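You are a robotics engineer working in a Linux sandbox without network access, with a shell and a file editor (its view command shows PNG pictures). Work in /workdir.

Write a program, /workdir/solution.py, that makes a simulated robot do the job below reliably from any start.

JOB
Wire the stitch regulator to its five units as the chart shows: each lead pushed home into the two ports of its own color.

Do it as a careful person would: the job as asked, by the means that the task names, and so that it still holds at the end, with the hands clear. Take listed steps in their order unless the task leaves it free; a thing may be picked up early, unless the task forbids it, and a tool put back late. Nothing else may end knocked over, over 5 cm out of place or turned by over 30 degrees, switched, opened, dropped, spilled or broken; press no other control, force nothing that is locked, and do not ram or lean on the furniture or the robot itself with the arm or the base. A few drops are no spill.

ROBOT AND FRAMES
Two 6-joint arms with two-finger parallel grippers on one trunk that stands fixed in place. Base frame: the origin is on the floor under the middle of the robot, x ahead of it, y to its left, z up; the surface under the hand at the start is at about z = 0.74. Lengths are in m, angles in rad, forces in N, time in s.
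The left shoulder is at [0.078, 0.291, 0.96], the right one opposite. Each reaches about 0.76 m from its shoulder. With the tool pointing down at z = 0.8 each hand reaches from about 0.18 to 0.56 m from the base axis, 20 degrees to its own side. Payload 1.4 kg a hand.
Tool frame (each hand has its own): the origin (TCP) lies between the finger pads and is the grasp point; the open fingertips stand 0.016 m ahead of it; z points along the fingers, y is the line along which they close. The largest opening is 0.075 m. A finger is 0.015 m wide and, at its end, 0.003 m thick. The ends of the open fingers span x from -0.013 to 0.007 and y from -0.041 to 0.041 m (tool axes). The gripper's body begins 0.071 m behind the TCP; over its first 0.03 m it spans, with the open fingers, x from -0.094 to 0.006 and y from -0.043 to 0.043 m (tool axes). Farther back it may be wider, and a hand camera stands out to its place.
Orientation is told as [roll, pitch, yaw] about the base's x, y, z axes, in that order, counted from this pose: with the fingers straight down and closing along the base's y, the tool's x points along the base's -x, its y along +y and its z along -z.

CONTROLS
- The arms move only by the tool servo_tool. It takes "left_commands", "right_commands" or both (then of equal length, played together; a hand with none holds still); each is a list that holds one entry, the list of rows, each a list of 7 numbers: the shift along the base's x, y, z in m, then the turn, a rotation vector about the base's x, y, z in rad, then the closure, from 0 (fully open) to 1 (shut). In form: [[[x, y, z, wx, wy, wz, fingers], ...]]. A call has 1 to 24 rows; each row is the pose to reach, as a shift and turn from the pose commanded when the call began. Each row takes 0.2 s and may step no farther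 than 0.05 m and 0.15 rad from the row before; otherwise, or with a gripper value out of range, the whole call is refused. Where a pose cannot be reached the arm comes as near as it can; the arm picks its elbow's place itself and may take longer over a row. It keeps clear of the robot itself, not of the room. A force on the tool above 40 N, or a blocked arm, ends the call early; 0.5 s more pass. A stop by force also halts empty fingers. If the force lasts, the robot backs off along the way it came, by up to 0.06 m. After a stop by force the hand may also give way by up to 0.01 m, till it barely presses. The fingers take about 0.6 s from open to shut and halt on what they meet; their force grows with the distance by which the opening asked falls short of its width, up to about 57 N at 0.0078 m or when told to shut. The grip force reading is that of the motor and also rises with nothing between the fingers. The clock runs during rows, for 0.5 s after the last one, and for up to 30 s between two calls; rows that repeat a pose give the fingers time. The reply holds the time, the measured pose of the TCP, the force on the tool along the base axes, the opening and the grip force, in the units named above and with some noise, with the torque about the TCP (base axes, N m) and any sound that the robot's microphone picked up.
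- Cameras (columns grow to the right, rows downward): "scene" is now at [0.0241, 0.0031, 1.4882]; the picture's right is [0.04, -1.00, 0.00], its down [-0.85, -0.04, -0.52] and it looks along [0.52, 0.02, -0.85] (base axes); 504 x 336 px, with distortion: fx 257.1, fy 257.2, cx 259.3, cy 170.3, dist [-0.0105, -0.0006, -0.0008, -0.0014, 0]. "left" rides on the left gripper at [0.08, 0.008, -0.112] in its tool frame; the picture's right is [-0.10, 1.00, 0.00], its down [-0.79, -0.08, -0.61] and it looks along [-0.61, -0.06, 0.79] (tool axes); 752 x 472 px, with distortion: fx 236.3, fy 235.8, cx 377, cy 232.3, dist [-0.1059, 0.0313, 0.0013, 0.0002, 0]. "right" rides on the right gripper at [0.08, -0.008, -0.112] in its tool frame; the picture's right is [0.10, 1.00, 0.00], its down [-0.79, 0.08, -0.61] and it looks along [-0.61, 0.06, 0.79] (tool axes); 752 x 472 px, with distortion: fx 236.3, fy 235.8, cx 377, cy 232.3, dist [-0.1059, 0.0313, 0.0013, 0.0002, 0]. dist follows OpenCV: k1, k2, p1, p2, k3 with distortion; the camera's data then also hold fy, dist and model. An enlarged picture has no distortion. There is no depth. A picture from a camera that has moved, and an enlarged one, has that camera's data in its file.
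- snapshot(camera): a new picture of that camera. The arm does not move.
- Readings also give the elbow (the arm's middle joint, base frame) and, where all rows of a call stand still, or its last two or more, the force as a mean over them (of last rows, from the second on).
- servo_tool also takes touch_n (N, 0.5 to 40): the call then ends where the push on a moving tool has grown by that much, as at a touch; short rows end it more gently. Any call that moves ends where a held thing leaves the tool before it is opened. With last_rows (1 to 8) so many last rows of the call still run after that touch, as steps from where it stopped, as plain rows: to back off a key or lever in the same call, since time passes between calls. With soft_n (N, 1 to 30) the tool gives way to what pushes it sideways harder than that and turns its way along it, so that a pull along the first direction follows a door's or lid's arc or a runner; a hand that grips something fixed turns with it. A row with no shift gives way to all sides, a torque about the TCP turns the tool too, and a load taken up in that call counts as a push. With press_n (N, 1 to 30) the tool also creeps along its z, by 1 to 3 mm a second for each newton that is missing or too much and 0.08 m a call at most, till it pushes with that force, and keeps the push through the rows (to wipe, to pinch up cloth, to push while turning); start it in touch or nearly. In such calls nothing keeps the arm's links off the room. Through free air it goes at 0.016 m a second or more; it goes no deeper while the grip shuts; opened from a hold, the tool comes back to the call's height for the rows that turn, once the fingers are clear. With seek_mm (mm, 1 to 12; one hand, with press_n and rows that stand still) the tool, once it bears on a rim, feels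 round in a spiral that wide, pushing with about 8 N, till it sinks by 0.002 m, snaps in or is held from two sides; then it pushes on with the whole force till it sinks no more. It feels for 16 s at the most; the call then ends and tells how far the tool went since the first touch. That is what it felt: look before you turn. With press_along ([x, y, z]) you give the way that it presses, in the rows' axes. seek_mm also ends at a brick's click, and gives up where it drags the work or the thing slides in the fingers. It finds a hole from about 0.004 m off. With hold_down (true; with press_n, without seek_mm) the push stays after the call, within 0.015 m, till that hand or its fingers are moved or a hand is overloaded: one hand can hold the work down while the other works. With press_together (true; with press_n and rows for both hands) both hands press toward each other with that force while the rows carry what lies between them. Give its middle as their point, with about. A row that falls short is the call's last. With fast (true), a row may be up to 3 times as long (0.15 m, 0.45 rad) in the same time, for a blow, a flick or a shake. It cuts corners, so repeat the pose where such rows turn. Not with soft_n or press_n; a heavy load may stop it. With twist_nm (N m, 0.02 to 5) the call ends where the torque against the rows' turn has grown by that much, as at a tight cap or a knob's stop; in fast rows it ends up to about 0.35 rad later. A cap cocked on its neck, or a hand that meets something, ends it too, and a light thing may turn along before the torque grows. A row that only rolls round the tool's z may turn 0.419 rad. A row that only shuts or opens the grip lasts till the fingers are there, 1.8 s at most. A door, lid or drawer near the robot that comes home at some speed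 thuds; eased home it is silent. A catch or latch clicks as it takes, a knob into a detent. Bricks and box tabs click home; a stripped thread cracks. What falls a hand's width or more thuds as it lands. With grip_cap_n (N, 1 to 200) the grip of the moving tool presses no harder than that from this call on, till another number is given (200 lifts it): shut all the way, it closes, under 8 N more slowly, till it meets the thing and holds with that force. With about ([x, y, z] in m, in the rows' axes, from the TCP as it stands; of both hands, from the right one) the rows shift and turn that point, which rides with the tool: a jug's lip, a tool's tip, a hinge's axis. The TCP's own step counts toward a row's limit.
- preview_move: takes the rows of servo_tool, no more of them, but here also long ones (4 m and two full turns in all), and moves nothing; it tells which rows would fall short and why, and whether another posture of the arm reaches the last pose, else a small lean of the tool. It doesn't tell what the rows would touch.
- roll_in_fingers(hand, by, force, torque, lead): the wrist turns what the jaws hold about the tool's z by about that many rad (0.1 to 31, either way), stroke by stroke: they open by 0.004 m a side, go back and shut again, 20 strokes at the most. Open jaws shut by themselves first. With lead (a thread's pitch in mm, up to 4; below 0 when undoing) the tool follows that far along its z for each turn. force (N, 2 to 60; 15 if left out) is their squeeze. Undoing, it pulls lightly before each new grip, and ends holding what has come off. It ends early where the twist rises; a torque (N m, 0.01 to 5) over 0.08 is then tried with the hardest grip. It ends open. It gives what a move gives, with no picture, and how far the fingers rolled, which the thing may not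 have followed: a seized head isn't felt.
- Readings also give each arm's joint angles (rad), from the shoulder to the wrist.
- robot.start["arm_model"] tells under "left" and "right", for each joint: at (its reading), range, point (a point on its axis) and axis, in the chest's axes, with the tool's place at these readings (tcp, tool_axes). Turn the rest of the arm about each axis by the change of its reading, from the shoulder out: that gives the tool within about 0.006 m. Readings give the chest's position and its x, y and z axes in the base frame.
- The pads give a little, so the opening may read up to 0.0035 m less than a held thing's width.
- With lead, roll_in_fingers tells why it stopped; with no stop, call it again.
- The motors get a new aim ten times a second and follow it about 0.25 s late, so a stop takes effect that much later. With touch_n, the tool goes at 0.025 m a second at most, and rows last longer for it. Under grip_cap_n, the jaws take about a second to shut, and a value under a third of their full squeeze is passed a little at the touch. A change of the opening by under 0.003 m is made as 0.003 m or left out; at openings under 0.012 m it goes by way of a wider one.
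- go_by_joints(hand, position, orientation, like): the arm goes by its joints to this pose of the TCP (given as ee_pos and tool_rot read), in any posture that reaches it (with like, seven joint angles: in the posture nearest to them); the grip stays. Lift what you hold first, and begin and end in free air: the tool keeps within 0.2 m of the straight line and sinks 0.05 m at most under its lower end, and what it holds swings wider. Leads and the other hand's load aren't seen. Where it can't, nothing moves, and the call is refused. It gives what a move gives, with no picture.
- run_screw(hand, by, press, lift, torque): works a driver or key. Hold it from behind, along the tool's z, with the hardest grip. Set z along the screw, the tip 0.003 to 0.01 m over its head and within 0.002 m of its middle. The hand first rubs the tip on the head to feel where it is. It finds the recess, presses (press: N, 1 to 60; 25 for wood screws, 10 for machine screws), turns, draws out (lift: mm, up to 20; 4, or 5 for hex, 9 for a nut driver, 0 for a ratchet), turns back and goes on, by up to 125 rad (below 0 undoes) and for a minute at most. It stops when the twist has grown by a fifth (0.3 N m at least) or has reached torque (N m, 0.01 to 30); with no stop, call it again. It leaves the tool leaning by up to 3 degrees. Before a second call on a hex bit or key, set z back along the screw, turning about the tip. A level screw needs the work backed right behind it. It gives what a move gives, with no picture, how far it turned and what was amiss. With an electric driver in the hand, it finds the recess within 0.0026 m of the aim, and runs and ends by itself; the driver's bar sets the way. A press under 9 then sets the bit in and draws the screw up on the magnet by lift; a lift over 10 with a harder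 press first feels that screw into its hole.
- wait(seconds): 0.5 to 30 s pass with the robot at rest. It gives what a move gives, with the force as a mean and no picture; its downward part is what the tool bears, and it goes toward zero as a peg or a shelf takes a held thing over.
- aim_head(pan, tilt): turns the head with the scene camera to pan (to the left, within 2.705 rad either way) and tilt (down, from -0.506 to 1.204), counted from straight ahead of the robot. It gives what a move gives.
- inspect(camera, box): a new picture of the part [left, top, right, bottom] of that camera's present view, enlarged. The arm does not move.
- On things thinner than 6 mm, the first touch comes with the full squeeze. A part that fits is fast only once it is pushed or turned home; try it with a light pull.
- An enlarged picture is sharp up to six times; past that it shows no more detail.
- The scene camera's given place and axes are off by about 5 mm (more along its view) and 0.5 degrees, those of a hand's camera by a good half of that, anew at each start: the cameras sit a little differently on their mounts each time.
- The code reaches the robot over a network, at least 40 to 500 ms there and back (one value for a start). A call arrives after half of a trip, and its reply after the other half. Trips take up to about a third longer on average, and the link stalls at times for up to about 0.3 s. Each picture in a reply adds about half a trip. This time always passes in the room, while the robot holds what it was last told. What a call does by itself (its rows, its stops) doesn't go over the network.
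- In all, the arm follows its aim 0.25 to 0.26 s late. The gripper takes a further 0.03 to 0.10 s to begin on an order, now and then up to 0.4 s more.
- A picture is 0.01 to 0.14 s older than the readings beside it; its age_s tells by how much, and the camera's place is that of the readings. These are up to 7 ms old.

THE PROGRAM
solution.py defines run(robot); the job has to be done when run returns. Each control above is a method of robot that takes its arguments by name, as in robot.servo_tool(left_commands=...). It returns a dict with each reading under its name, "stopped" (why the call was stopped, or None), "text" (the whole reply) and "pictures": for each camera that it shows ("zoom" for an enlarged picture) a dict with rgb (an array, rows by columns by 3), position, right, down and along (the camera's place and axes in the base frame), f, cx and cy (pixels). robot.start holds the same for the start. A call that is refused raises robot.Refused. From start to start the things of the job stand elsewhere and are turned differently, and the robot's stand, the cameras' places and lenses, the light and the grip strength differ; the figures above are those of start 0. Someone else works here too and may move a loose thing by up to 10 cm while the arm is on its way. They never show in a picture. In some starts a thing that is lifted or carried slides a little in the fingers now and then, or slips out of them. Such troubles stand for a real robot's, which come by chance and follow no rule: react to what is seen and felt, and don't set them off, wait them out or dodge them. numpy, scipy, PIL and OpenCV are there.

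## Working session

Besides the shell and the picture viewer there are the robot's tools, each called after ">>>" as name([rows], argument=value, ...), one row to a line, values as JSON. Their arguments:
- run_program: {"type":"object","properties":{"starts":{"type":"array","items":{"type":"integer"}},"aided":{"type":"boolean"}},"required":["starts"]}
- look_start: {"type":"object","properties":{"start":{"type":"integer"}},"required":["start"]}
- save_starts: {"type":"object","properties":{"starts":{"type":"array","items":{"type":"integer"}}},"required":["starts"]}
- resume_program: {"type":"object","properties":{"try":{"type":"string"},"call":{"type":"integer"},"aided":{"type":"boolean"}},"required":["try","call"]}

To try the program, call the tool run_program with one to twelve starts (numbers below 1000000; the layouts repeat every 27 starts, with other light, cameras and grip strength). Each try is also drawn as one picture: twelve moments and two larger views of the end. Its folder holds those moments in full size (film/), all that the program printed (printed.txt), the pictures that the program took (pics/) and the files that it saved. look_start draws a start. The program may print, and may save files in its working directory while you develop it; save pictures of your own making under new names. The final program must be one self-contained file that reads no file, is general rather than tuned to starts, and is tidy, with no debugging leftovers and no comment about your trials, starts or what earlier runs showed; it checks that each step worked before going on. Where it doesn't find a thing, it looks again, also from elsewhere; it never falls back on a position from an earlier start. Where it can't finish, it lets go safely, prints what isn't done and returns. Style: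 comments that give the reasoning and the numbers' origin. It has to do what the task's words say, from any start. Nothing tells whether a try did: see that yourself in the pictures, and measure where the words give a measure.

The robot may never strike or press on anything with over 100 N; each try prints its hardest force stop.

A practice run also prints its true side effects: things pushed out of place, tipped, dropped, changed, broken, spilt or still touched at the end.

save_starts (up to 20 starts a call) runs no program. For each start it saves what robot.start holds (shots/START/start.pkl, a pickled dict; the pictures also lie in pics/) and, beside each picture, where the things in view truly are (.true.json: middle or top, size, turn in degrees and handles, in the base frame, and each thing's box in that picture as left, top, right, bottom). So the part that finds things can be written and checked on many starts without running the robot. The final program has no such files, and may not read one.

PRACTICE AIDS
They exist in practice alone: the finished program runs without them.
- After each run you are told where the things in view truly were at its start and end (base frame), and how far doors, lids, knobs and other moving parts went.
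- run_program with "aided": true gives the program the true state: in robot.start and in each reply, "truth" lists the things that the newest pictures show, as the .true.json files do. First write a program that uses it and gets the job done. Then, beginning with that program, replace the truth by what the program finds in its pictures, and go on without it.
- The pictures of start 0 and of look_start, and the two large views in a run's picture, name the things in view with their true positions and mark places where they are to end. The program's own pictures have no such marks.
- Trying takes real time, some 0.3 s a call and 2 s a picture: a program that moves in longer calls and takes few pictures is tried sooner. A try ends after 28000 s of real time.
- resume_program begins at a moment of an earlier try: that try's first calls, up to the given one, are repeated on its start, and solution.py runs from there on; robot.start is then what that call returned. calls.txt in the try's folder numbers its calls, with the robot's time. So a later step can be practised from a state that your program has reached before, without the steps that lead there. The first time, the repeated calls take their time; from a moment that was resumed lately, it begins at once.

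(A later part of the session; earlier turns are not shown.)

```bash
cd /workdir; cat src/a_geo.py src/e_hand.py src/h_layout.py; cat brief.py
```

```text
import itertools
from collections import Counter, namedtuple
from contextlib import suppress

import cv2
import numpy as np
from scipy.linalg import block_diag
from scipy.ndimage import gaussian_filter1d, map_coordinates
from scipy.spatial.distance import cdist
from scipy.spatial.transform import Rotation

# ---------------------------------------------------------------------------
# The things of the job, in metres, as measured in enlarged pictures.
# ---------------------------------------------------------------------------
TABLE = 0.74
# The units stand fixed in one row. Each port: its colour and its place along the row,
# counted to the left from the regulator's middle port.
PORTS = [("black", 0.335), ("yellow", 0.255), ("green", 0.178),
         ("black", 0.100), ("yellow", 0.050), ("green", 0.0), ("blue", -0.050), ("red", -0.100),
         ("blue", -0.205), ("red", -0.315)]
PORT_Z = TABLE + 0.042
PLATE = np.array([0.01505, 0.01355])        # half width and height of a port's plate, inside its white frame
COLOURS = ["black", "yellow", "green", "blue", "red"]

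X, Y, Z = np.eye(3)
DOWN = np.diag([-1.0, 1.0, -1.0])           # the tool's axes at roll = pitch = yaw = 0


def turn(vector):
    return cv2.Rodrigues(np.asarray(vector, float))[0]


def turn_of(matrix):
    return Rotation.from_matrix(matrix).as_rotvec()


def unit(vector):
    return vector / np.linalg.norm(vector, axis=-1, keepdims=True)


def wrap(angle):
    return (angle + np.pi) % (2 * np.pi) - np.pi


class Pose:
    """A place p and axes R (as columns). Small changes are 6 numbers: a shift and a turn about p."""

    def __init__(self, p, R):
        self.p, self.R = np.array(p, float), np.array(R, float)

    def __matmul__(self, other):
        return Pose(self.p + self.R @ other.p, self.R @ other.R)

    def __call__(self, points):
        return np.asarray(points) @ self.R.T + self.p

    def __sub__(self, other):
        return np.r_[self.p - other.p, turn_of(self.R @ other.R.T)]

    def __add__(self, change):
        return Pose(self.p + change[:3], turn(change[3:]) @ self.R)

    def shifted(self, shift):
        return Pose(self.p + shift, self.R)

    def inv(self):
        return Pose(-self.R.T @ self.p, self.R.T)

    def heading(self):
        return np.arctan2(self.R[1, 0], self.R[0, 0])


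def level(p, heading):
    return Pose(p, turn(Z * heading))



def aim(p, yaw, pitch):
    """A tool pose: turned by yaw about the vertical, with the fingers leaning forward by pitch."""
    return Pose(p, turn(Z * yaw) @ turn(-Y * pitch) @ DOWN)

# ---------------------------------------------------------------------------
# An arm with its hand and camera
# ---------------------------------------------------------------------------
JOINTS = [0, 1, 3, 4, 5, 6]                 # the readings' third joint is a dummy
# A moving joint trails its command by this much (rad), its friction over its stiffness.
FRICTION = np.array([0.004, 0.0112, 0.0092, 0.0075, 0.009, 0.006])


class Setback(Exception):
    """A step did not work out; the text says how."""


class Hand:
    """All poses that go in and out are true ones, in the frame of the table and the row of ports. The
    difference to the readings (joint offsets, sag, the stand) is learnt from each picture of the row."""

    def __init__(self, robot, name, model):
        self.robot, self.name, self.side = robot, name, 1 if name == "left" else -1
        chest = np.array(robot.start["chest position"])
        self.home_q = np.array(model["at"])[JOINTS]
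        self.limits = np.array(model["range"])[JOINTS]
        self.points = np.array(model["point"])[JOINTS] + chest
        self.axes = unit(np.array(model["axis"])[JOINTS])
        u, _, v = np.linalg.svd(np.array(model["tool_axes"]).T)
        self.home = Pose(model["tcp"] + chest, u @ v)
        self.told_mount = Pose([0.08, 0.0078 * self.side, -0.1116],
                               turn([-0.4962, -0.5471, 1.6016] if self.side > 0 else [-0.5327, -0.4841, 1.4156]))
        self.mount, self.camera = self.told_mount, Camera(robot, name)
        # Errors: 6 joint offsets, the give of 4 joints under the arm's weight (rad per N m), the stand's shift.
        self.errors = np.r_[np.zeros(6), 0.001, 0.005, 0.005, 0.005, np.zeros(3)]
        self.doubt = np.diag(np.r_[0.02, 0.015, 0.02, 0.03, 0.03, 0.04, 0.001, 0.003, 0.01, 0.015, 0.010, 0.008, 0.003] ** 2)
        self.rest = self.sighted = np.zeros(6)
        self.pull = np.zeros(6)             # what a cable's pull adds to the lag of the soft wrist joints
        self.opening = OPENING
        self.update(robot.start)
        self.command = self.reading
        self.heard = ""

    # --- kinematics ---
    def chain(self, q):
        """The tool's pose at joint angles q, and each joint's point and axis."""
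        R, shift, points, axes = np.eye(3), np.zeros(3), [], []
        for point, axis, angle in zip(self.points, self.axes, q - self.home_q):
            points.append(R @ point + shift)
            axes.append(R @ axis)
            R = R @ turn(axis * angle)
            shift = points[-1] - R @ point
        return Pose(shift, R) @ self.home, np.array(points), np.array(axes)

    def jacobian(self, q, at=None):
        tool, points, axes = self.chain(q)
        return np.vstack([np.cross(axes, (tool.p if at is None else at) - points).T, axes.T])

    def invert(self, tool, q):
        """Joint angles near q for a pose in the arm's own frame (limits aside), and how far they miss it."""
        scale = np.array([1, 1, 1, 0.2, 0.2, 0.2])
        for _ in range(30):
            now, points, axes = self.chain(q)
            miss = (tool - now) * scale
            if np.linalg.norm(miss) < 2e-5:
                break
            J = np.vstack([np.cross(axes, now.p - points).T, 0.2 * axes.T])
            step = J.T @ np.linalg.solve(J @ J.T + 1e-5 * np.eye(6), miss)
            q = q + step * min(1, 0.5 / np.abs(step).max())
            q[2] = max(q[2], 0.2)               # keeps the elbow on its side of the stretched arm
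        return q, np.linalg.norm(miss)

    def error_terms(self, q):
        """How each of the first ten errors shows in the joint angles at q. The masses are rough."""
        tool, points, axes = self.chain(q)
        masses = [(1.2, points[1:3].mean(0)), (1.0, points[2:4].mean(0)), (0.45, points[4]), (0.4, points[5]),
                  (0.8, tool([-0.035, 0, -0.11]))]
        loads = [sum(9.81 * m * np.cross(Z, at - points[j]) @ axes[j] for m, at in masses[max(j - 1, 0):])
                 for j in range(6)]
        return np.hstack([np.eye(6), np.diag(loads)[:, 1:5]])

    def offsets(self, q):
        """True joint angles less the readings. What the model left over at the last sighting counts nearby."""
        return self.error_terms(q) @ self.errors[:10] + self.rest * np.exp(-np.sum((q - self.sighted) ** 2) / 0.5)

    def true_at(self, q):
        return self.chain(q + self.offsets(q))[0].shifted(self.errors[10:])

    def joints_for(self, tool, q=None):
        """The joint readings at which the tool truly has this pose, or None if it is out of reach."""
        if q is None:
            # Start from a middle posture that faces the spot, with the wrist rolled the short way.
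            facing = np.arctan2(*(tool.p - self.points[0])[1::-1])
            roll = wrap(np.arctan2(-tool.R[0, 1], tool.R[1, 1]) - facing)
            q = np.array([-self.side * facing, 0.6, 1.7, 0.4, 1.57, self.side * roll])
        q, miss = self.invert(tool.shifted(-self.errors[10:]), q)
        return q - self.offsets(q - self.offsets(q)) if miss < 1e-4 else None

    def room(self, q):
        """How far (rad) the posture is from the nearest joint limit or the stretched elbow."""
        return -1 if q is None else min((q - self.limits[:, 0]).min(), (self.limits[:, 1] - q).min(), q[2] - 0.45)

    # --- state ---
    def update(self, reply):
        self.reading = Pose(reply[self.name + "_ee_pos"],
                            Rotation.from_euler("xyz", reply[self.name + "_tool_rot"]).as_matrix() @ DOWN)
        self.q = self.invert(self.reading, np.array(reply[self.name + "_joint angles"])[JOINTS])[0]
        self.force = np.array(reply[self.name + "_contact_force"])
        self.width = reply[self.name + "_gripper_width"]

    @property
    def tool(self):
        return self.true_at(self.q)

    @property
    def lag(self):
        return self.invert(self.command, self.q)[0] - self.q

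    def look(self, at=None, zoom=1):
        """A new picture, whole or enlarged round a point; its pose is the best guess of the true one."""
        view = self.camera.whole() if zoom == 1 else self.camera.enlarged(self.tool @ self.mount, at, zoom)
        self.reading = view.told @ self.told_mount.inv()
        self.q = self.invert(self.reading, self.q)[0]
        view.pose = self.tool @ self.mount
        return view

    def sight_row(self, view, row):
        """Fits the row in a picture of this hand, sets the picture's pose and learns from it (a Kalman step).
        Returns the count of fitting points at each port, or None."""
        J = np.hstack([self.jacobian(self.q, view.pose.p) @ self.error_terms(self.q), np.eye(6)[:, :3]])
        unsteady = np.diag(np.r_[[0.0015] * 3, [0.005] * 3] ** 2)     # what the errors' model leaves over
        spread = J @ self.doubt @ J.T + unsteady
        unsure = np.trace(spread[3:, 3:]) > 0.02 ** 2
        fit = fit_row(view, row, spread) if np.abs(self.q - self.sighted).max() < 0.1 else None
        fit = fit or fit_row(view, row, 4 * spread, 0.045 if unsure else 0.015)
        if fit is None:
            return None
        change, information, fits = fit
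        view.pose = view.pose + change
        self.rest = np.zeros(6)
        if np.abs(self.q - self.sighted).max() > 0.1:       # nearer by, the picture tells nothing new of the model
            gain = self.doubt @ J.T @ np.linalg.inv(spread)
            self.errors = self.errors + gain @ (view.pose - self.tool @ self.mount)
            left = np.linalg.inv(np.linalg.inv(spread) + information)
            self.doubt = self.doubt - gain @ (spread - left) @ gain.T
        self.sighted = self.q
        self.rest = np.linalg.solve(self.jacobian(self.q, view.pose.p), view.pose - self.tool @ self.mount)
        return fits

    # --- motion ---
    def send(self, aims, fast=False):
        """Plays aims (joint angles as commanded), a row each, or more where the step is longer than a row
        may be. Returns why it stopped, or None."""
        closure = float(np.clip(1 - self.opening / OPENING, 0, 1))
        poses, last = [], self.command
        for aim in aims:
            pose = self.chain(aim)[0]
            step = pose - last
            count = int(max(np.linalg.norm(step[:3]) / 0.048, np.linalg.norm(step[3:]) / 0.145) / (3 if fast else 1)) + 1
            poses += [last + step * (n + 1) / count for n in range(count)]
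            last = pose
        self.heard = ""
        while poses:
            # A call takes 24 rows; none of them may turn by half a circle from its start.
            count = 24 if all(np.linalg.norm((pose - self.command)[3:]) < 3 for pose in poses[:24]) else 20
            rows = [[*map(float, pose - self.command), closure] for pose in poses[:count]]
            try:
                reply = self.robot.servo_tool(**{self.name + "_commands": [rows]}, fast=fast)
            except self.robot.Refused as refusal:
                return f"refused: {refusal}"
            self.update(reply)
            self.heard += str(reply.get("heard") or "")
            self.command, poses = poses[:count][-1], poses[count:]
            if reply["stopped"] or "out of reach" in reply["text"]:
                self.reset_command()
                return reply["stopped"] or "out of reach"
        return None

    def follow(self, path, touching=False):
        """Moves through joint readings, easing into the last. Each joint is led by the lag of its friction,
        on the side it moves to. What the wrist misses in free air is made up for in the next move."""
        before = path[-2] if len(path) > 1 else self.q
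        path = path[:-1] + [before + t * (path[-1] - before) for t in (0.65, 0.92, 1)]
        lag, last, aims = self.pull + np.clip(self.lag - self.pull, -FRICTION, FRICTION), self.q, []
        for q in path:
            moves = np.abs(q - last) > 0.0006
            lag, last = np.where(moves, self.pull + np.sign(q - last) * FRICTION, lag), np.where(moves, q, last)
            aims.append(q + lag)
        why = self.send(aims)
        if why:
            raise Setback(why)
        if not touching:
            self.pull[3:] = np.clip(self.pull + 0.7 * (path[-1] - self.q), -0.02, 0.02)[3:]

    def path(self, *goals, step=0.04, start=None):
        """Joint readings along straight lines through the goals, or None if part of it is out of reach."""
        path, q = [], self.q if start is None else start
        for goal in goals:
            now, end = self.true_at(q), self.joints_for(goal)
            if self.room(end) < -0.1:
                return None
            if path and np.linalg.norm(goal - now) < 0.001:
                continue
            # The turn about the vertical goes the way that the wrist's roll allows, even if it is the long way.
            spin = self.side * ((end[5] - end[0]) - (q[5] - q[0]))
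            spin += wrap(np.arctan2(-goal.R[0, 1], goal.R[1, 1]) - np.arctan2(-now.R[0, 1], now.R[1, 1]) - spin)
            tilt = turn_of(turn(-Z * spin) @ goal.R @ now.R.T)
            count = int(max(np.linalg.norm(goal.p - now.p) / step, np.hypot(spin, np.linalg.norm(tilt)) / 0.125)) + 1
            for t in np.arange(1, count + 1) / count:
                q = self.joints_for(Pose(now.p + t * (goal.p - now.p), turn(Z * spin * t) @ turn(tilt * t) @ now.R), q)
                if q is None or (q < self.limits[:, 0] + 0.01).any() or (q > self.limits[:, 1] - 0.01).any():
                    return None
                path.append(q)
        return path

    def swing(self, goal, start):
        """Joint readings that go evenly from start to those of the goal, or None if that is out of reach."""
        end = self.joints_for(goal)
        return list(np.linspace(start, end, int(np.abs(end - start).max() / 0.09) + 2)[1:]) if self.room(end) > 0 else None

    def move(self, *goals, step=0.04, touching=False):
        path = self.path(*goals, step=step)
        if path is None:
            raise Setback("out of reach")
        self.follow(path, touching)

    def grip(self, opening):
        self.opening = opening
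        return self.send([self.q + self.lag] * 2)

    def reset_command(self):
        """Rows count from the commanded pose, which a stop of either arm leaves unknown. Naming a pose
        outright mends that."""
        pose = self.command = self.reading
        angles = Rotation.from_matrix(pose.R @ DOWN).as_euler("xyz")
        with suppress(self.robot.Refused):
            self.update(self.robot.go_by_joints(hand=self.name, position=pose.p.tolist(), orientation=angles.tolist(),
                                                like=np.insert(self.q, 2, 0).tolist()))


class Layout:
    """What the head sees: the loose plugs, best first, where each lead covers the table and where it lies
    under another one, and how far the plugs in the ports are from home."""
    STEP = 0.001

    def __init__(self, head, space, zoom=3.4, least=1.1):
        row = space.row
        xs = row.p[0] + np.arange(TABLE_EDGE - 0.02, -0.004, self.STEP)
        ys = row.p[1] + np.arange(-0.54, 0.54, self.STEP)
        self.corner = np.array([xs[0], ys[0]])
        self.cover = {colour: np.zeros((len(ys), len(xs)), "f4") for colour in COLOURS}
        light = np.zeros((len(ys), len(xs)), "f4")
        self.seated, self.moved = {}, set()
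        found = {colour: [] for colour in COLOURS}
        for along in (0.33, 0.0, -0.33):
            view = head.look(row([-0.13, along * 0.96, -0.04]), zoom)
            low, high = row([TABLE_EDGE, along - 0.18, 0])[:2], row([-0.01, along + 0.18, 0])[:2]
            for number in space.filled:
                if abs(PORTS[number][1] - along) < 0.165:
                    short, share = self.seated[number] = self.standing_out(view, space, number)
                    # From the same pose of the head, a plug that has not moved is seen again within 0.7 mm.
                    if share > 0.5 and short > space.first_seen[number].setdefault(head.aimed, short) + 0.0011:
                        self.moved.add(number)
            light = np.maximum(light, np.multiply(*view.warp(view.rgb.max(2), plane(xs, ys, TABLE + 0.004))))
            for colour in COLOURS:
                cover, seen = from_above(view, colour, xs, ys, TABLE + 0.004, dark=0.52)
                self.cover[colour] = np.maximum(self.cover[colour], cover * seen)
                for score, plug in find_plugs(view, colour, low, high, 0.00125)[:4]:
                    plug, share = fit_plug(view, plug, colour, [0.003, 0.003, 0.0005, 0.005, 0.005, 0.12], (0.003, 0.002))
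                    plugged = [view.project(space.home(n).p) for n in space.filled if PORTS[n][0] == colour]
                    if (row.inv()(plug.p)[0] < -0.018 and score + share > least
                            and all(np.linalg.norm(view.project(plug.p) - spot) > 0.024 * view.f[0] for spot in plugged)):
                        found[colour].append((score + share, plug))
        self.plugs = {}
        for colour, plugs in found.items():
            plugs.sort(key=lambda item: -item[0])
            self.plugs[colour] = [(score, plug) for n, (score, plug) in enumerate(plugs)
                                  if all(np.linalg.norm(plug.p - other.p) > 0.016 for _, other in plugs[:n])]
        # Blur tints the black cable where it crosses a coloured one; it is still much darker.
        for colour in COLOURS[1:]:
            has = self.cover[colour] > 0.5
            dark = has & (light < 0.55 * np.median(light[has] if has.any() else 0))
            self.cover[colour][dark], self.cover["black"][dark] = 0, 1
        self.crossings = [crossing for colour in COLOURS for crossing in self.gaps(colour)]

    @staticmethod
    def standing_out(view, space, number):
        """How far a port's plug is from home, by the outline of its rear, and the share of that which fits."""
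        colour = PORTS[number][0]
        fits = [fit_plug(view, space.home(number) @ level([-short, 0, 0], 0), colour, [0.003, 0.001, 0.0002, 0.002, 0.002, 0.002],
                         hidden=lambda points, _: points[:, 0] > 0.005) for short in np.arange(0, TIPS[colour][0], 0.005)]
        plug, share = max([(fits[0][0], fits[0][1] + 0.1)] + fits[1:], key=lambda item: item[1])
        return -space.home(number).inv()(plug.p)[0], share

    def not_home(self, space):
        """The filled ports whose plug has been pulled at, is seen to stand out, or was neither heard to snap
        in nor seen home. A plug that is home is seen within 2 mm of its place."""
        return [number for number, (short, share) in self.seated.items() if number in self.moved
                or (short > 0.0022 and share > 0.6) or (number not in space.snapped and (short > 0.0015 or share < 0.5))]

    def gaps(self, colour):
        """Where another lead lies on this one, which then shows in pieces: (upper lead, this lead, spot)."""
        count, labels, stats, _ = cv2.connectedComponentsWithStats((self.cover[colour] > 0.5).astype("u1"))
        pieces = [np.argwhere(labels == n)[:, ::-1] for n in range(1, count) if np.hypot(*stats[n, 2:4]) * self.STEP > 0.024]
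        for a, b in itertools.combinations(pieces, 2):
            apart = cdist(a, b)
            i, k = np.unravel_index(apart.argmin(), apart.shape)
            line = np.linspace(a[i], b[k], 9)[2:-2]
            cover, upper = max((sample(self.cover[other], line).mean(), other) for other in COLOURS if other != colour)
            if apart[i, k] * self.STEP < 0.026 and cover > 0.4:
                yield upper, colour, self.corner + self.STEP * line.mean(0)

    def pinned(self, colour, plug):
        """From 0 to about 1: how surely lifting this plug would drag another lead along."""
        return max((np.exp(-np.linalg.norm(spot - plug.p[:2]) / 0.08) for _, under, spot in self.crossings if under == colour), default=0)

    def clutter(self, colour, plug, length, width):
        """The share of a patch round a plug that other leads cover."""
        patch = np.array([[a, b, 0] for a in np.arange(-length, length, 0.003) for b in np.arange(-width, width, 0.003)])
        spots = (plug(patch)[:, :2] - self.corner) / self.STEP
        return sum(sample(cover, spots).mean() for other, cover in self.cover.items() if other != colour)
import sys,re
last={}
for l in open(f'runs/{sys.argv[1]}/notes.txt'):
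    l=l.rstrip()
    n=l.split()[0] if l.split() else ''
    if not n.isdigit(): print(l); continue
    if len(sys.argv)>2 and not int(sys.argv[2])<=int(n)<=int(sys.argv[3]): continue
    if ' LAYOUT' in l:
        parts=dict(re.findall(r'(\w\w\w):((?:\([^)]*\)[\d.]+)+)',l)); out=[]
        for c,v in parts.items():
            P=sorted(tuple(map(int,m)) for m in re.findall(r'\((-?\d+),(-?\d+) (\d+)\)',v))
            for p in P:
                if not any(abs(p[0]-q[0])+abs(p[1]-q[1])<8 and abs(p[2]-q[2])<8 for q in last.get(c,[])): out.append(f'{c}({p[0]},{p[1]} {p[2]})')
            last[c]=P
        print(f'   [{n}]',' '.join(out),' '.join(sorted(set(re.findall(r'\w+>\w+',l)))) if not n.isdigit() or len(out)>8 else '')
    elif ' STEP' in l: print(l.replace('STEP ',''),end='')
    elif 'SETBACK' in l: print(' **',l.split('SETBACK')[1][:60],end='')
    elif ' push ' in l: print(' P'+('!' if 'snap' in l or 'click' in l else ''),end='')
    elif ' plate ' in l: print(' t%s'%l.split('[')[1].split()[0],end='')
    elif '  width' in l: print(' g',end='')
    elif ' feel 0' in l: print(' f',end='')
    elif 'tipping' in l: print(' TIP',end='')
    elif ' ! ' in l: print(' <'+('blocked' if 'blocked' in l else l.split(' ! ')[1][:110])+'>',end='')
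    elif 'ERROR' in l: print(l)
print()
```

```bash
cd /workdir; python3 brief.py 035_start61 | cut -c1-220; cat src/c_plug.py
```

```text
   [9] bla(-117,335 155) bla(-81,410 155) bla(-22,428 193) yel(-116,92 185) yel(-108,8 185) gre(-225,53 194) gre(-205,-29 193) blu(-105,-205 178) blu(-103,-121 177) red(-134,-365 152) red(-96,-290 153) yel>gre
9 3.5 left black (-117,335 155) B 3 -> (-77,207 285) g   [35] bla(-104,202 263) 
35 0.8 left black (-104,202 263) A 35 ->  3 g t2.1 f P! P   [75] bla(-107,391 108) 
75 0.5 left black (-107,391 108) A 35 ->  0 g t1.9 f P! P   [115]  
115 4.3 left blue (-103,-121 177) B 15 -> (-162,-81 105) g   [133] blu(-162,-87 144) blu(-105,-208 169) 
133 2.8 right blue (-162,-87 144) A 20 -> (-145,-89 108) 6 g g t-0.3 f f P! P   [197]  
197 3.3 right blue (-106,-208 168) B 3 -> (-80,-230 300) g   [214] blu(-90,-248 271) 
214 2.0 right blue (-90,-248 271) A 20 -> (-125,-226 293) 8 g g t-4.5 f f P! P   [269]  
269 4.2 right red (-96,-290 153) B 15 -> (-182,-207 90) g   [285] red(-175,-217 123) red(-136,-364 165) 
285 2.6 right red (-175,-217 123) A 20 -> (-156,-218 92) 7 g g t2.2 f P P! P   [329] red(-150,-362 208) 
329 2.8 right red (-150,-362 208) B -12 -> (-80,-320 300) g   [345] red(-81,-328 298) 
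345 0.4 right red (-81,-328 298) A 35 ->  9 g t1.5 f P P! P   [384]  
384 5.2 right yellow (-108,8 185) B 15 -> (-156,-93 255) g   [402] yel(-152,-85 212) yel(-144,89 150) 
402 2.8 left yellow (-152,-85 212) A 20 -> (-182,-85 249) 1 g g **  the plug did not go in   [437] yel(-187,78 137) yel(-183,-85 271) 
437 2.1 left yellow (-183,-85 271) A 35 ->  1 g TIP   [454] yel(-179,-78 275) 
454 3.1 left yellow (-179,-78 275) A 35 ->  1 g TIP   [469] yel(-194,-74 275) 
469 3.5 left yellow (-185,80 127) B 3 -> (-154,170 45) g   [485] yel(-209,-76 309) yel(-161,168 67) 
485 0.6 left yellow (-161,168 67) A 35 ->  1 g t1.9 f P! P   [526] yel(-204,-1 282) gre(-224,65 185) gre(-190,21 163) 
526 2.3 left yellow (-204,-1 282) A 35 ->  4 **  the fingers did not get round the plug   [545] yel(-203,7 279) gre(-187,28 160) 
545 3.9 left yellow (-204,4 280) A 35 ->  4 **  the fingers did not get round the plug   [564]  
564 5.6 left yellow (-202,7 278) A 35 ->  4 **  the fingers did not get round the plug   [583]  
583 7.2 left yellow (-203,7 276) A 35 ->  4 **  the fingers did not get round the plug   [602] gre(-184,35 142) 
602 7.8 right yellow (-203,10 275) B 35 -> (-150,134 285) g TIP   [619] yel(-143,133 295) gre(-184,33 157) 
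619 1.2 left yellow (-143,133 295) A 35 ->  4 g TIP   [634] yel(-193,136 275) 
634 1.3 left yellow (-193,136 275) A 35 ->  4 g TIP   [649] yel(-194,145 286) 
649 2.9 left yellow (-194,145 286) A 35 ->  4 g TIP   [664] yel(-219,146 270) 
664 1.5 left yellow (-219,146 270) A 35 ->  4 g TIP   [679] yel(-238,150 257) 
679 1.5 left yellow (-238,150 257) A 35 ->  4 g TIP   [694] yel(-254,157 250) 
694 3.4 left yellow (-254,157 250) A 35 ->  4 g TIP   [709] yel(-261,159 239) blu(-19,-208 160) 
709 4.7 left yellow (-261,159 239) A 20 -> (-231,159 270) 4 g TIP   [724]  
   [729] bla(-42,466 199) 
   [734]  
734 3.6 right green (-183,33 157) B 15 -> (-210,-140 270) g   [752] gre(-211,-136 232) 
   [757] bla(-39,486 197) 
   [762]  
762 1.3 left green (-211,-136 232) A 35 ->  2 g t1.4 f P P! P   [801] gre(-240,73 243) 
801 2.6 left green (-240,73 243) A 35 ->  5 g t1.1 f P! P   [835]  
   [840]  
   [845]  
   [850] bla(-23,-318 177) blu(-23,-208 173) 
   [855] bla(-36,498 193) 


# ---------------------------------------------------------------------------
# Plugs. A plug's frame: origin in the middle of its body, x toward its tip, z through its broad face.
# ---------------------------------------------------------------------------
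BODY = np.array([0.015, 0.009, 0.0075])     # half sizes of the body, the same for all plugs
ROUNDING = 0.003                            # radius of the body's edges
BOOT = 0.010                                # length of the cone that leads the cable out
# The metal tip: length, half width, half height. Black and red are round.
TIPS = {"black": (0.010, 0.0028, 0.0028), "yellow": (0.013, 0.0058, 0.004), "green": (0.013, 0.0058, 0.004),
        "blue": (0.009, 0.006, 0.0023), "red": (0.030, 0.0032, 0.0032)}
CORNERS = np.array(list(itertools.product((-1, 1), repeat=3)), float)


def tip_corners(colour):
    length, width, height = TIPS[colour]
    return CORNERS * [length / 2, width, height] + X * (BODY[0] + length / 2)


def boot_corners(length=BOOT):
    width = np.where(CORNERS[:, :1] > 0, 0.004, 0.0022)
    return CORNERS * (X * length / 2 + width * (Y + Z)) - X * (BODY[0] + length / 2)


def covered(uv, outline, margin=0.0):
    hull = cv2.convexHull(np.float32(outline))
    return np.array([cv2.pointPolygonTest(hull, (float(u), float(v)), True) > -margin for u, v in uv], bool)


def body_outline(eye):
    """Points of the body's outline seen from eye, half a millimetre apart, with the outward direction and
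    the outline's direction. The body is a core box with a ball rolled round it."""
    core = BODY - ROUNDING
    points, outs, alongs = [], [], []
    for signs in CORNERS:
        corner = signs * core
        ray = unit(corner - eye)
        across = unit(np.cross(ray, Y if abs(ray[1]) < 0.7 else X))
        for angle in np.arange(0, 2 * np.pi, 0.0005 / ROUNDING):
            out = np.cos(angle) * across + np.sin(angle) * np.cross(ray, across)
            if (out * signs).min() > 0.05:
                points.append(corner + (ROUNDING - 0.0001) * out)       # the corners are cut a little flat
                outs.append(out)
                alongs.append(np.cross(ray, out))
        for axis in np.flatnonzero(signs > 0):
            along = np.eye(3)[axis]
            out = unit(np.cross(along, ray))
            out *= np.sign(out @ signs)
            if (out * signs).min() > -0.02:
                length = 2 * core[axis]
                for t in np.linspace(0, length, int(length * np.linalg.norm(np.cross(along, ray)) / 0.0005) + 2):
                    points.append(corner - t * along + ROUNDING * out)
                    outs.append(out)
                    alongs.append(along)
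    return np.array(points), np.array(outs), np.array(alongs)


def plug_edges(view, plug, colour, reach, hidden):
    """Points of the body's outline (plug frame), the pixels found for them and the normals there."""
    eye = plug.inv()(view.pose.p)
    points, outs, alongs = body_outline(eye)
    uv = view.project(plug(points))
    pixel = view.f[0] / np.linalg.norm(eye)
    free = ~covered(uv, view.project(plug(boot_corners(BOOT + 0.004))), 0.001 * pixel)
    if hidden:
        free &= ~hidden(points, plug(points))
    if eye[0] > 0:
        free &= ~covered(uv, view.project(plug(tip_corners(colour))), 0.0005 * pixel)
    points, outs, alongs = points[free], outs[free], alongs[free]
    offsets = np.arange(-reach, reach + 1e-9, 0.0001)
    lines = points[:, None] + offsets[:, None] * outs[:, None]
    # Each profile is the mean of three side by side, against the grain of the picture.
    uv = np.stack([view.project(plug(lines + s * alongs[:, None])) for s in (-0.0004, 0, 0.0004)])
    rgb = np.log(np.stack([sample(view.rgb[..., c], uv).mean(0) for c in range(3)], -1) + 15)
    slope = gaussian_filter1d(rgb, 1.5, axis=1, order=1)
    if colour == "black":
        has = None
        strength = np.abs(slope.mean(2))
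        least = 0.012
    else:
        has = sample(view.map(colour), uv).mean(0)
        fall = np.maximum(-gaussian_filter1d(has, 2.5, axis=1, order=1), 0)
        strength = np.sqrt(np.linalg.norm(slope, axis=2) * fall)
        least = 0.025
    found, height = strongest(strength * np.exp(-0.5 * (offsets / reach) ** 2), offsets)
    edge = view.project(plug(points + found[:, None] * outs))
    tangent = view.project(plug(points + found[:, None] * outs + 1e-3 * alongs)) - edge
    good = view.inside(uv[1]).all(1) & (height > least)
    return points[good], edge[good], unit(tangent[:, ::-1] * [1, -1] + 1e-9)[good], len(points)


def fit_plug(view, plug, colour, deviations, bands=(0.003, 0.002, 0.001, 0.0007), hidden=None):
    """Refines a plug's pose on its outline. deviations: how far the pose may be off, along and about
    the plug's axes. hidden tells which points to leave out. Returns the pose and the share of the outline
    that fits."""
    def moved(x):
        return plug @ Pose(x[:3], turn(x[3:]))

    prior = information_of(deviations)
    pixel = view.f[0] / np.linalg.norm(plug.p - view.pose.p)
    change = np.zeros(6)
    for band in bands:
        points, edge, normal, count = plug_edges(view, moved(change), colour, band, hidden)
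        if len(points) < 10:
            return plug, 0.0
        change, _, error = solve(lambda x: ((view.project(moved(x)(points)) - edge) * normal).sum(1),
                                 max(0.6, 0.2 * band * pixel), prior, change, 4)
    fit_plug.last = (points, edge, normal, error)  #DBG
    return moved(change), (np.abs(error) < max(0.7, 0.0003 * pixel)).sum() / count


def plane(xs, ys, z):
    return np.stack([*np.meshgrid(xs, ys), np.full((len(ys), len(xs)), z)], -1)


def from_above(view, colour, xs, ys, z, dark=0.7):
    """The picture laid onto a level plane: how much each spot has the lead's colour, and where it is in view."""
    grid = plane(xs, ys, z)
    if colour != "black":
        return view.warp(view.map(colour), grid)
    # Black is what has no colour and less than the share dark of the light of the table round it.
    light, seen = view.warp(view.rgb.max(2), grid)
    light[~seen] = np.median(light[seen]) if seen.any() else 1
    size = int(0.04 / (xs[1] - xs[0])) | 1
    ground = cv2.morphologyEx(cv2.blur(light, (3, 3)), cv2.MORPH_CLOSE, np.ones((size, size)))
    coloured, _ = view.warp(sum(view.map(other) for other in COLOURS[1:]), grid)
    return np.clip(0.5 + (dark - light / (ground + 1)) / 0.3, 0, 1) * np.clip(1 - 3 * coloured, 0, 1), seen


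def find_plugs(view, colour, low, high, step=0.001):
    """Plugs of a colour that lie on the table between the corners low and high, as (score, pose), best first."""
    z = TABLE + BODY[2]
    margin = int(0.06 / step)
    xs, ys = [np.arange(a - margin * step, b + margin * step, step) for a, b in zip(low, high)]
    flat, _ = from_above(view, colour, xs, ys, z)
    disc = cv2.getStructuringElement(cv2.MORPH_ELLIPSE, (int(0.016 / step) | 1,) * 2).astype("f4")
    solid = cv2.GaussianBlur(cv2.filter2D(flat, -1, disc / disc.sum()), (0, 0), 0.004 / step)
    peaks = (solid == cv2.dilate(solid, disc.astype("u1"))) & (solid > 0.45)
    peaks = np.argwhere(peaks[margin:-margin, margin:-margin]) + margin
    half, play = int(0.042 / step), int(0.012 / step)
    found = []
    for k, i in sorted(peaks, key=lambda peak: -solid[tuple(peak)])[:10]:
        middle = np.array([xs[i], ys[k], z])
        window = flat[k - half - play:k + half + play + 1, i - half - play:i + half + play + 1]

        def shape(plug, points):
            rays = plug(points) - view.pose.p
            spots = view.pose.p + rays * ((z - view.pose.p[2]) / rays[:, 2:])
            hull = cv2.convexHull(np.int32(np.round(((spots - middle)[:, :2] / step + half) * 16)))
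            return cv2.fillConvexPoly(np.zeros((2 * half + 1,) * 2, "f4"), hull, 1, shift=4)

        best = (0, None)
        for heading in np.radians(np.arange(0, 360, 7.5)):
            plug = level(middle, heading)
            # The body has the colour and the ring round it has not. The boot and the cable's start,
            # against the same spot before the tip, tell back from front.
            body = shape(plug, CORNERS * (BODY - 0.001))
            tail = shape(plug, boot_corners(BOOT + 0.008) * [1, 0.8, 0.5]) * (1 - body)
            nose = shape(plug, boot_corners(BOOT + 0.008) * [-1, 0.8, 0.5]) * (1 - body)
            ring = shape(plug, CORNERS * (BODY + [0.004, 0.004, 0])) * (1 - shape(plug, CORNERS * BODY)) * (1 - tail)
            pattern = sum(weight * part / max(part.sum(), 1)
                          for weight, part in ((0.75, body), (-0.75, ring), (0.25, tail), (-0.25, nose)))
            _, score, _, spot = cv2.minMaxLoc(cv2.matchTemplate(window, pattern.astype("f4"), cv2.TM_CCORR))
            if score > best[0]:
                best = (score, plug.shifted(np.r_[np.array(spot) - play, 0] * step))
        if best[0] > 0.3:
            found.append(best)
    found.sort(key=lambda item: -item[0])
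    return [item for n, item in enumerate(found)
            if all(np.linalg.norm(item[1].p - other.p) > 0.016 for _, other in found[:n])]



def refine_plug(view, colour, plug, search):
    """A plug's pose in a near view, and how well it fits. It may lie on its side, or tilted on a cable.
    Its outline does not tell back from front, so that stays as given."""
    def score(guess, deviations):
        fit, share = fit_plug(view, guess, colour, deviations)
        # A narrower plug looks like one that is farther off, but none lies below the table.
        return fit, share - max(TABLE + BODY[2] - 0.004 - fit.p[2], 0) / 0.012

    guesses = [plug]
    for _, found in find_plugs(view, colour, plug.p[:2] - 0.03, plug.p[:2] + 0.03, 0.0007)[:2] if search else []:
        guesses.append(level(found.p, found.heading() + np.pi * (np.cos(found.heading() - plug.heading()) < 0)))
        guesses.append(level(found.p, plug.heading()))
    fit, share = max((score(guess, [0.005, 0.005, 0.003, 0.01, 0.01, 0.2]) for guess in guesses), key=lambda item: item[1])
    if share < 0.8:
        flat = [level(guess.p, guess.heading()) for guess in [fit] + guesses[1:2]]
        guesses = [fit] + [pose @ Pose(Z * 0.002, turn(np.array(tilt))) for pose in flat
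                           for tilt in ((np.pi / 2, 0, 0), (0.75, 0, 0), (-0.75, 0, 0), (0, 0.25, 0), (0, -0.25, 0))]
        fit, share = max([(fit, share + 0.1)] + [score(guess, [0.004] * 3 + [0.15, 0.1, 0.1]) for guess in guesses],
                         key=lambda item: item[1])
    return fit, share
```

```bash
cd /workdir; awk '$1>=402 && $1<=724' runs/035_start61/notes.txt | grep -v LAYOUT | cut -c1-230 | head -120; cat an46.py
```

```text
402 SEATED 0:-0.9/0.7 3:-1.6/0.7 6:-0.6/0.5 7:0.0/0.7 8:-0.5/0.9 9:0.1/0.8
402 STEP 2.8 left yellow (-152,-85 212) A 20 -> (-182,-85 249) 1
406   see yellow [-152.2  -88.3  -31.6] [   0.8    1.5 -147.8] 1.0 err [  6. -10.   3.] 0
408   see yellow [-152.4  -88.1  -32.9] [   0.2    1.  -147.9] 1.0 err [ 6. -9.  2.] -0
410   see yellow [-153.   -88.5  -32.9] [  -0.2    0.7 -148. ] 0.93 err [  6. -10.   2.] -0
410   grasp miss [-0.6  1.5  0.3] [1.1 0.7 1.3]
411   width 0.0172 held [-5.7 -0.  15.4] [180.  -20.7 180. ] seen [-5.7 -1.6 15.4] [ 179.3  -20.7 -179.9]
415   grasp miss [ 0.2 -0.3 -0.8] [ 2.1 -1.5 -1.2]
416   width 0.0172 held [-5.1  0.  16.9] [180.  -35.1 180. ] seen [-5.1  0.4 16.9] [-180.   -35.1  179.8]
418   hold [ 4.8 -0.2  4.1] [ 0.1  1.5 -0. ] 0.88 0.0172
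421   slid? [0. 0. 0.] [ 0. -0. -0.] 0.0 0.0172
424   hold [ 0.2 -0.  -0. ] [-0.1 -0.6 -0.1] 1.0 0.017
427   slid? [-0. -0. -0.] [-0.  0. -0.] 0.0 0.017
430   hold [ 0.4 -0.1 -0.2] [-0.1 -0.2 -0.1] 1.0 0.017
430 SETBACK the plug did not go in
437 SEATED 0:-1.1/0.8 3:-1.6/0.8 6:-0.6/0.6 7:-0.2/0.7 8:-0.5/1.0 9:0.2/0.8
437 STEP 2.1 left yellow (-183,-85 271) A 35 ->  1
440   see yellow [-185.8  -84.7  -27.4] [ 53.6   3.  -89.9] 0.95 err [ 3. -7.  3.] 4
442   see yellow [-183.8  -85.8  -28.3] [ 54.3   1.7 -89.5] 0.99 err [ 5. -8.  2.] 4
444   see yellow [-183.8  -87.3  -28.7] [ 54.5   0.9 -89.4] 0.99 err [  5. -10.   1.] 4
444   grasp miss [-4.  -4.1  0.1] [ 0.8 -0.3  1.5]
446   see yellow [-183.8  -87.4  -28.7] [ 54.4   0.9 -89.3] 0.99 err [  5. -10.   1.] 4
446   grasp miss [-1.7 -2.4 -0.1] [-2.9  2.6  1.3]
447   width 0.014 held [-6.8  0.  18. ] [180.  -35.6 180. ] seen [-6.8  2.3 18. ] [-110.   -35.6 -180. ]
447   tipping 0.01 1 0.0
454 SEATED 0:-1.1/0.8 3:-1.7/0.7 6:-0.6/0.6 7:0.1/0.7 8:-0.6/1.0 9:0.1/0.8
454 STEP 3.1 left yellow (-179,-78 275) A 35 ->  1
457   see yellow [-183.4  -82.5  -29.8] [ 64.    1.1 -82.9] 0.94 err [  1. -11.   0.] 8
459   see yellow [-180.8  -80.3  -29.1] [ 65.3   1.7 -82.5] 0.99 err [ 4. -8.  1.] 8
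461   see yellow [-180.2  -79.3  -28.5] [ 66.3   2.7 -82.9] 0.94 err [ 4. -8.  2.] 8
461   grasp miss [ 0.5 -0.1  0.6] [-4.2  1.3  0.6]
462   width 0.0138 held [-3.8  0.  17.9] [180.  -37.6 180. ] seen [-3.8  0.2 17.9] [-98.5 -37.6 179.6]
462   tipping 0.017 -1 0.5235987755982988
469 SEATED 0:-1.1/0.8 3:-1.6/0.8 6:-0.6/0.5 7:0.0/0.7 8:-0.7/1.0 9:0.3/0.8
469 STEP 3.5 left yellow (-185,80 127) B 3 -> (-154,170 45) 
472   see yellow [-185.3   77.   -31.8] [ -0.9  -0.  126.7] 1.0 err [  6. -11.   2.] -0
474   see yellow [-185.4   76.   -32.5] [ -0.9   0.2 126.8] 1.0 err [  6. -12.   1.] -0
476   see yellow [-184.8   76.9  -32.3] [ -1.    0.3 126.7] 1.0 err [  6. -11.   2.] -0
476   grasp miss [3.1 1.4 0.4] [-0.4 -0.6  2. ]
477   width 0.0172 held [-2.   0.  13.3] [180.   2.   0.] seen [-2.   1.4 13.3] [178.9   2.    0.2]
485 SEATED 0:-1.1/0.8 3:-1.5/0.8 6:-0.6/0.5 7:0.0/0.8 8:-0.6/1.0 9:0.1/0.8
485 STEP 0.6 left yellow (-161,168 67) A 35 ->  1
488   see yellow [-159.5  166.8  -33.9] [-0.4 -1.8 66.9] 1.0 err [ 6. -9.  1.] 1
490   see yellow [-158.9  167.6  -34.1] [-0.5 -1.9 66.8] 1.0 err [ 6. -9.  1.] 1
492   see yellow [-158.7  168.9  -33.9] [-0.3 -1.3 67. ] 1.0 err [ 7. -7.  1.] 1
492   grasp miss [-0.3  0.6  0.6] [-0.7 -0.4  1.4]
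493   width 0.017 held [-4.6 -0.  18.4] [180.  -34.2 180. ] seen [-4.6 -0.6 18.4] [179.5 -34.2 179.7]
495   hold [ 0.3 -0.3  1.2] [-0.1  0.6 -0. ] 1.0 0.017
498   slid? [-0.   0.1 -1.2] [-0. -0.  0.] 0.54 0.017
501   hold [-0.1 -0.  -0.1] [-0.  0. -0.] 1.0 0.017
504   slid? [ 0.  -0.3 -0.2] [ 0. -0.  0.] 0.52 0.017
508   plate [1.9 7.5 1.4] [-0.1 -0.5 -0.1] [-1.3  0.4  0.1]  true [-3. 16.  2.] -90.0 90
510   at 4 [-5.2  0.3 -0.2] [-0.  -0.1 -0.1] [-2.6  0.3  0.4]  true [-9.  8.  0.] -90.0 90
511   in [ 2.  -0.4 -1. ] [-0.  -0.  -0.2] [-4.7 -0.4  3. ]  true [-2.  8.  0.] -90.0 90
513   feel 0 [6.9 0.1 0.4] [-0.2 -1.3 -0.1] [ 1.8  0.1 -3.4]  true [ 3.  8. -1.] -90.0 91
514   straight [ 6.4  0.1 -0.9] [-0.1 -0.3 -0. ] [-1.  -0.2 -2.2]  true [3. 8. 0.] -90.0 90
516   push 19 [13.5  0.1  0.4] [-0.2 -0.8  0. ] [-5.1 -0.1 -3.1] snap true [9. 8. 0.] -90.0 91
517   straight [12.7 -1.6 -1.1] [ 0.  -0.3 -0.2] [-1.   0.3 -1.6]  true [9. 8. 0.] -90.0 90
519   push 24 [13.6 -0.   0.5] [-0.2 -0.5  0. ] [-5.9  0.3  2.6]  true [10.  8.  0.] -90.0 90
522   released true [10.  8.  0.] -90.0 90
526 SEATED 0:-1.1/0.8 1:0.5/0.7 3:-1.6/0.8 6:-0.6/0.5 7:0.0/0.7 8:-0.5/1.0 9:0.1/0.8
526 STEP 2.3 left yellow (-204,-1 282) A 35 ->  4
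529   see yellow [-206.7  -10.1  -31.2] [ 68.4   5.4 -74.4] 0.8 err [  3. -14.  -1.] 16
531   see yellow [-205.4   -2.9  -28.3] [ 68.5   4.3 -74.1] 0.87 err [ 4. -7.  2.] 17
533   see yellow [-205.1   -1.8  -28.3] [ 67.9   4.4 -75.4] 0.87 err [ 5. -8.  2.] 14
533   grasp miss [ 4.6 -3.6  5.6] [ 0.6 -1.8  2.6]
535   see yellow [-204.5   -1.4  -28.5] [ 67.3   4.5 -75.9] 0.86 err [ 5. -8.  2.] 14
535   grasp miss [ 4.7 -3.5  5.4] [-3.8  0.1  4.6]
537   see yellow [-203.8    4.5  -26.1] [ 56.    6.9 -80.1] 0.94 err [ 5. -8.  3.] 11
539   see yellow [-203.8    4.3  -27.2] [ 54.4   6.8 -80.2] 0.87 err [ 5. -8.  2.] 11
539   grasp miss [4.3 1.2 7. ] [-3.2  1.2  1.3]
541   see yellow [-203.7    3.9  -27.9] [ 53.7   6.4 -80.1] 0.87 err [ 5. -8.  1.] 11
541   grasp miss [4.1 1.1 6.5] [ 1.3 -0.9  3.7]
541 SETBACK the fingers did not get round the plug
545 SEATED 0:-1.1/0.8 1:0.6/0.7 3:-1.5/0.8 6:-0.6/0.7 7:-0.0/0.7 8:-0.7/0.9 9:0.1/0.9
545 STEP 3.9 left yellow (-204,4 280) A 35 ->  4
548   see yellow [-206.2    2.7  -27.3] [ 51.8   6.1 -80.4] 0.99 err [ 3. -9.  2.] 9
550   see yellow [-203.6    4.   -27.3] [ 52.5   6.3 -80.2] 0.95 err [ 5. -8.  2.] 10
552   see yellow [-203.5    4.   -27.7] [ 52.9   6.1 -80.4] 0.87 err [ 5. -8.  1.] 10
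552   grasp miss [ 2.6 -1.9  6. ] [-2.2  1.1  3.6]
554   see yellow [-202.8    4.8  -27.6] [ 51.9   6.5 -81.1] 0.86 err [ 5. -8.  1.] 10
554   grasp miss [ 3.2 -1.9  5.4] [-4.3  1.9  3.7]
556   see yellow [-202.2    5.4  -26.3] [ 51.8   6.4 -81.2] 0.92 err [ 6. -8.  3.] 10
558   see yellow [-202.3    6.8  -27.5] [ 49.3   7.1 -81.7] 0.9 err [ 6. -7.  2.] 8
558   grasp miss [4.4 0.6 5.7] [-1.2 -1.1  6.7]
560   see yellow [-202.1    7.2  -27.6] [ 48.3   6.8 -81.6] 0.91 err [ 6. -8.  1.] 8
560   grasp miss [4.  0.3 5.9] [-3.   0.1  3.1]
560 SETBACK the fingers did not get round the plug
564 SEATED 0:-1.1/0.8 1:0.6/0.7 3:-1.4/0.8 6:-0.6/0.5 7:0.1/0.8 8:-0.6/1.0 9:0.2/0.8
564 STEP 5.6 left yellow (-202,7 278) A 35 ->  4
567   see yellow [-204.6    7.2  -26.3] [ 47.2   7.4 -81.9] 0.91 err [ 3. -8.  3.] 8
569   see yellow [-202.3    7.2  -26.9] [ 47.9   6.7 -81.7] 0.99 err [ 6. -8.  2.] 8
571   see yellow [-203.3    6.2  -27.8] [ 48.3   6.4 -82.7] 0.91 err [ 6. -8.  1.] 8
571   grasp miss [ 1.3 -3.4  6.3] [-2.4 -0.1  4.7]
573   see yellow [-203.     6.2  -27.5] [ 48.2   6.4 -83. ] 0.93 err [ 6. -8.  1.] 9
573   grasp miss [ 1.8 -3.1  6. ] [-4.6  0.7  3.3]
575   see yellow [-203.4    5.9  -26.8] [ 50.1   6.  -83.2] 0.96 err [ 5. -9.  2.] 10
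577   see yellow [-203.7    6.7  -27.6] [ 49.8   6.7 -83.7] 0.88 err [ 5. -8.  1.] 9
577   grasp miss [ 3.2 -0.8  5.3] [-0.7  0.4  3.8]
579   see yellow [-203.3    7.2  -27.4] [ 48.7   6.9 -83.8] 0.88 err [ 6. -8.  2.] 8
579   grasp miss [ 3.3 -0.8  5.4] [-3.6  1.1  3.4]
579 SETBACK the fingers did not get round the plug
583 SEATED 0:-1.1/0.8 1:0.5/0.6 3:-1.7/0.8 6:-0.5/0.6 7:-0.1/0.7 8:-0.7/1.0 9:0.0/0.9
583 STEP 7.2 left yellow (-203,7 276) A 35 ->  4
586   see yellow [-205.7    5.8  -27.3] [ 47.5   6.2 -83.9] 0.99 err [ 3. -9.  2.] 8
588   see yellow [-203.2    7.2  -27. ] [ 48.1   6.4 -83.8] 0.97 err [ 6. -8.  2.] 8
590   see yellow [-203.     6.8  -27.8] [ 48.1   6.5 -83.8] 0.85 err [ 5. -8.  1.] 8
590   grasp miss [ 2.7 -1.4  5.4] [-1.8  1.7  2.8]
592   see yellow [-202.9    7.   -27.9] [ 48.    6.6 -84. ] 0.89 err [ 5. -8.  1.] 9
592   grasp miss [ 3.1 -1.2  5.1] [-1.6  0.3  4.2]
594   see yellow [-204.3    4.5  -28.6] [ 52.1   3.5 -83.7] 0.9 err [  6. -12.   0.] 13
596   see yellow [-204.2    6.3  -28. ] [ 52.    5.8 -84. ] 0.9 err [  5. -10.   1.] 11
596   grasp miss [ 4.2 -0.6  3.3] [0.7 0.6 4.2]
598   see yellow [-203.1   10.   -26.5] [ 47.6   8.1 -85.5] 0.88 err [ 5. -7.  3.] 6
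598   grasp miss [ 6.4 -2.   1.4] [-2.2  1.7  2.1]
598 SETBACK the fingers did not get round the plug
602 SEATED 0:-1.1/0.8 1:0.5/0.7 3:-1.6/0.8 6:-0.6/0.5 7:0.0/0.8 8:-0.4/1.0 9:0.2/0.8
602 STEP 7.8 right yellow (-203,10 275) B 35 -> (-150,134 285) 
605   see yellow [-206.3   14.5  -27.7] [ 47.5   7.2 -84.4] 1.0 err [ 2. -4.  1.] 8
607   see yellow [-204.1   13.7  -27.8] [ 48.6   8.4 -84.7] 0.98 err [ 4. -4.  1.] 8
import sys
from dev import *
ims=[]
for a in sys.argv[1:]:
    name,n=a.split(':'); R=Run(name); n=int(n)
    if n in R.layouts(): im=R.top(n,0.001); im=cv2.resize(im,(752,275)); im=np.vstack([im,np.zeros((472-275,752,3),'u1')])
    else: im=cv2.resize(bgr(R.view(n)),(752,472))
    ims.append(cv2.resize(im,None,fx=0.8,fy=0.8))
while len(ims)%3: ims.append(ims[0]*0)
cv2.imwrite('o.png',np.vstack([np.hstack(ims[i:i+3]) for i in range(0,len(ims),3)]))
```

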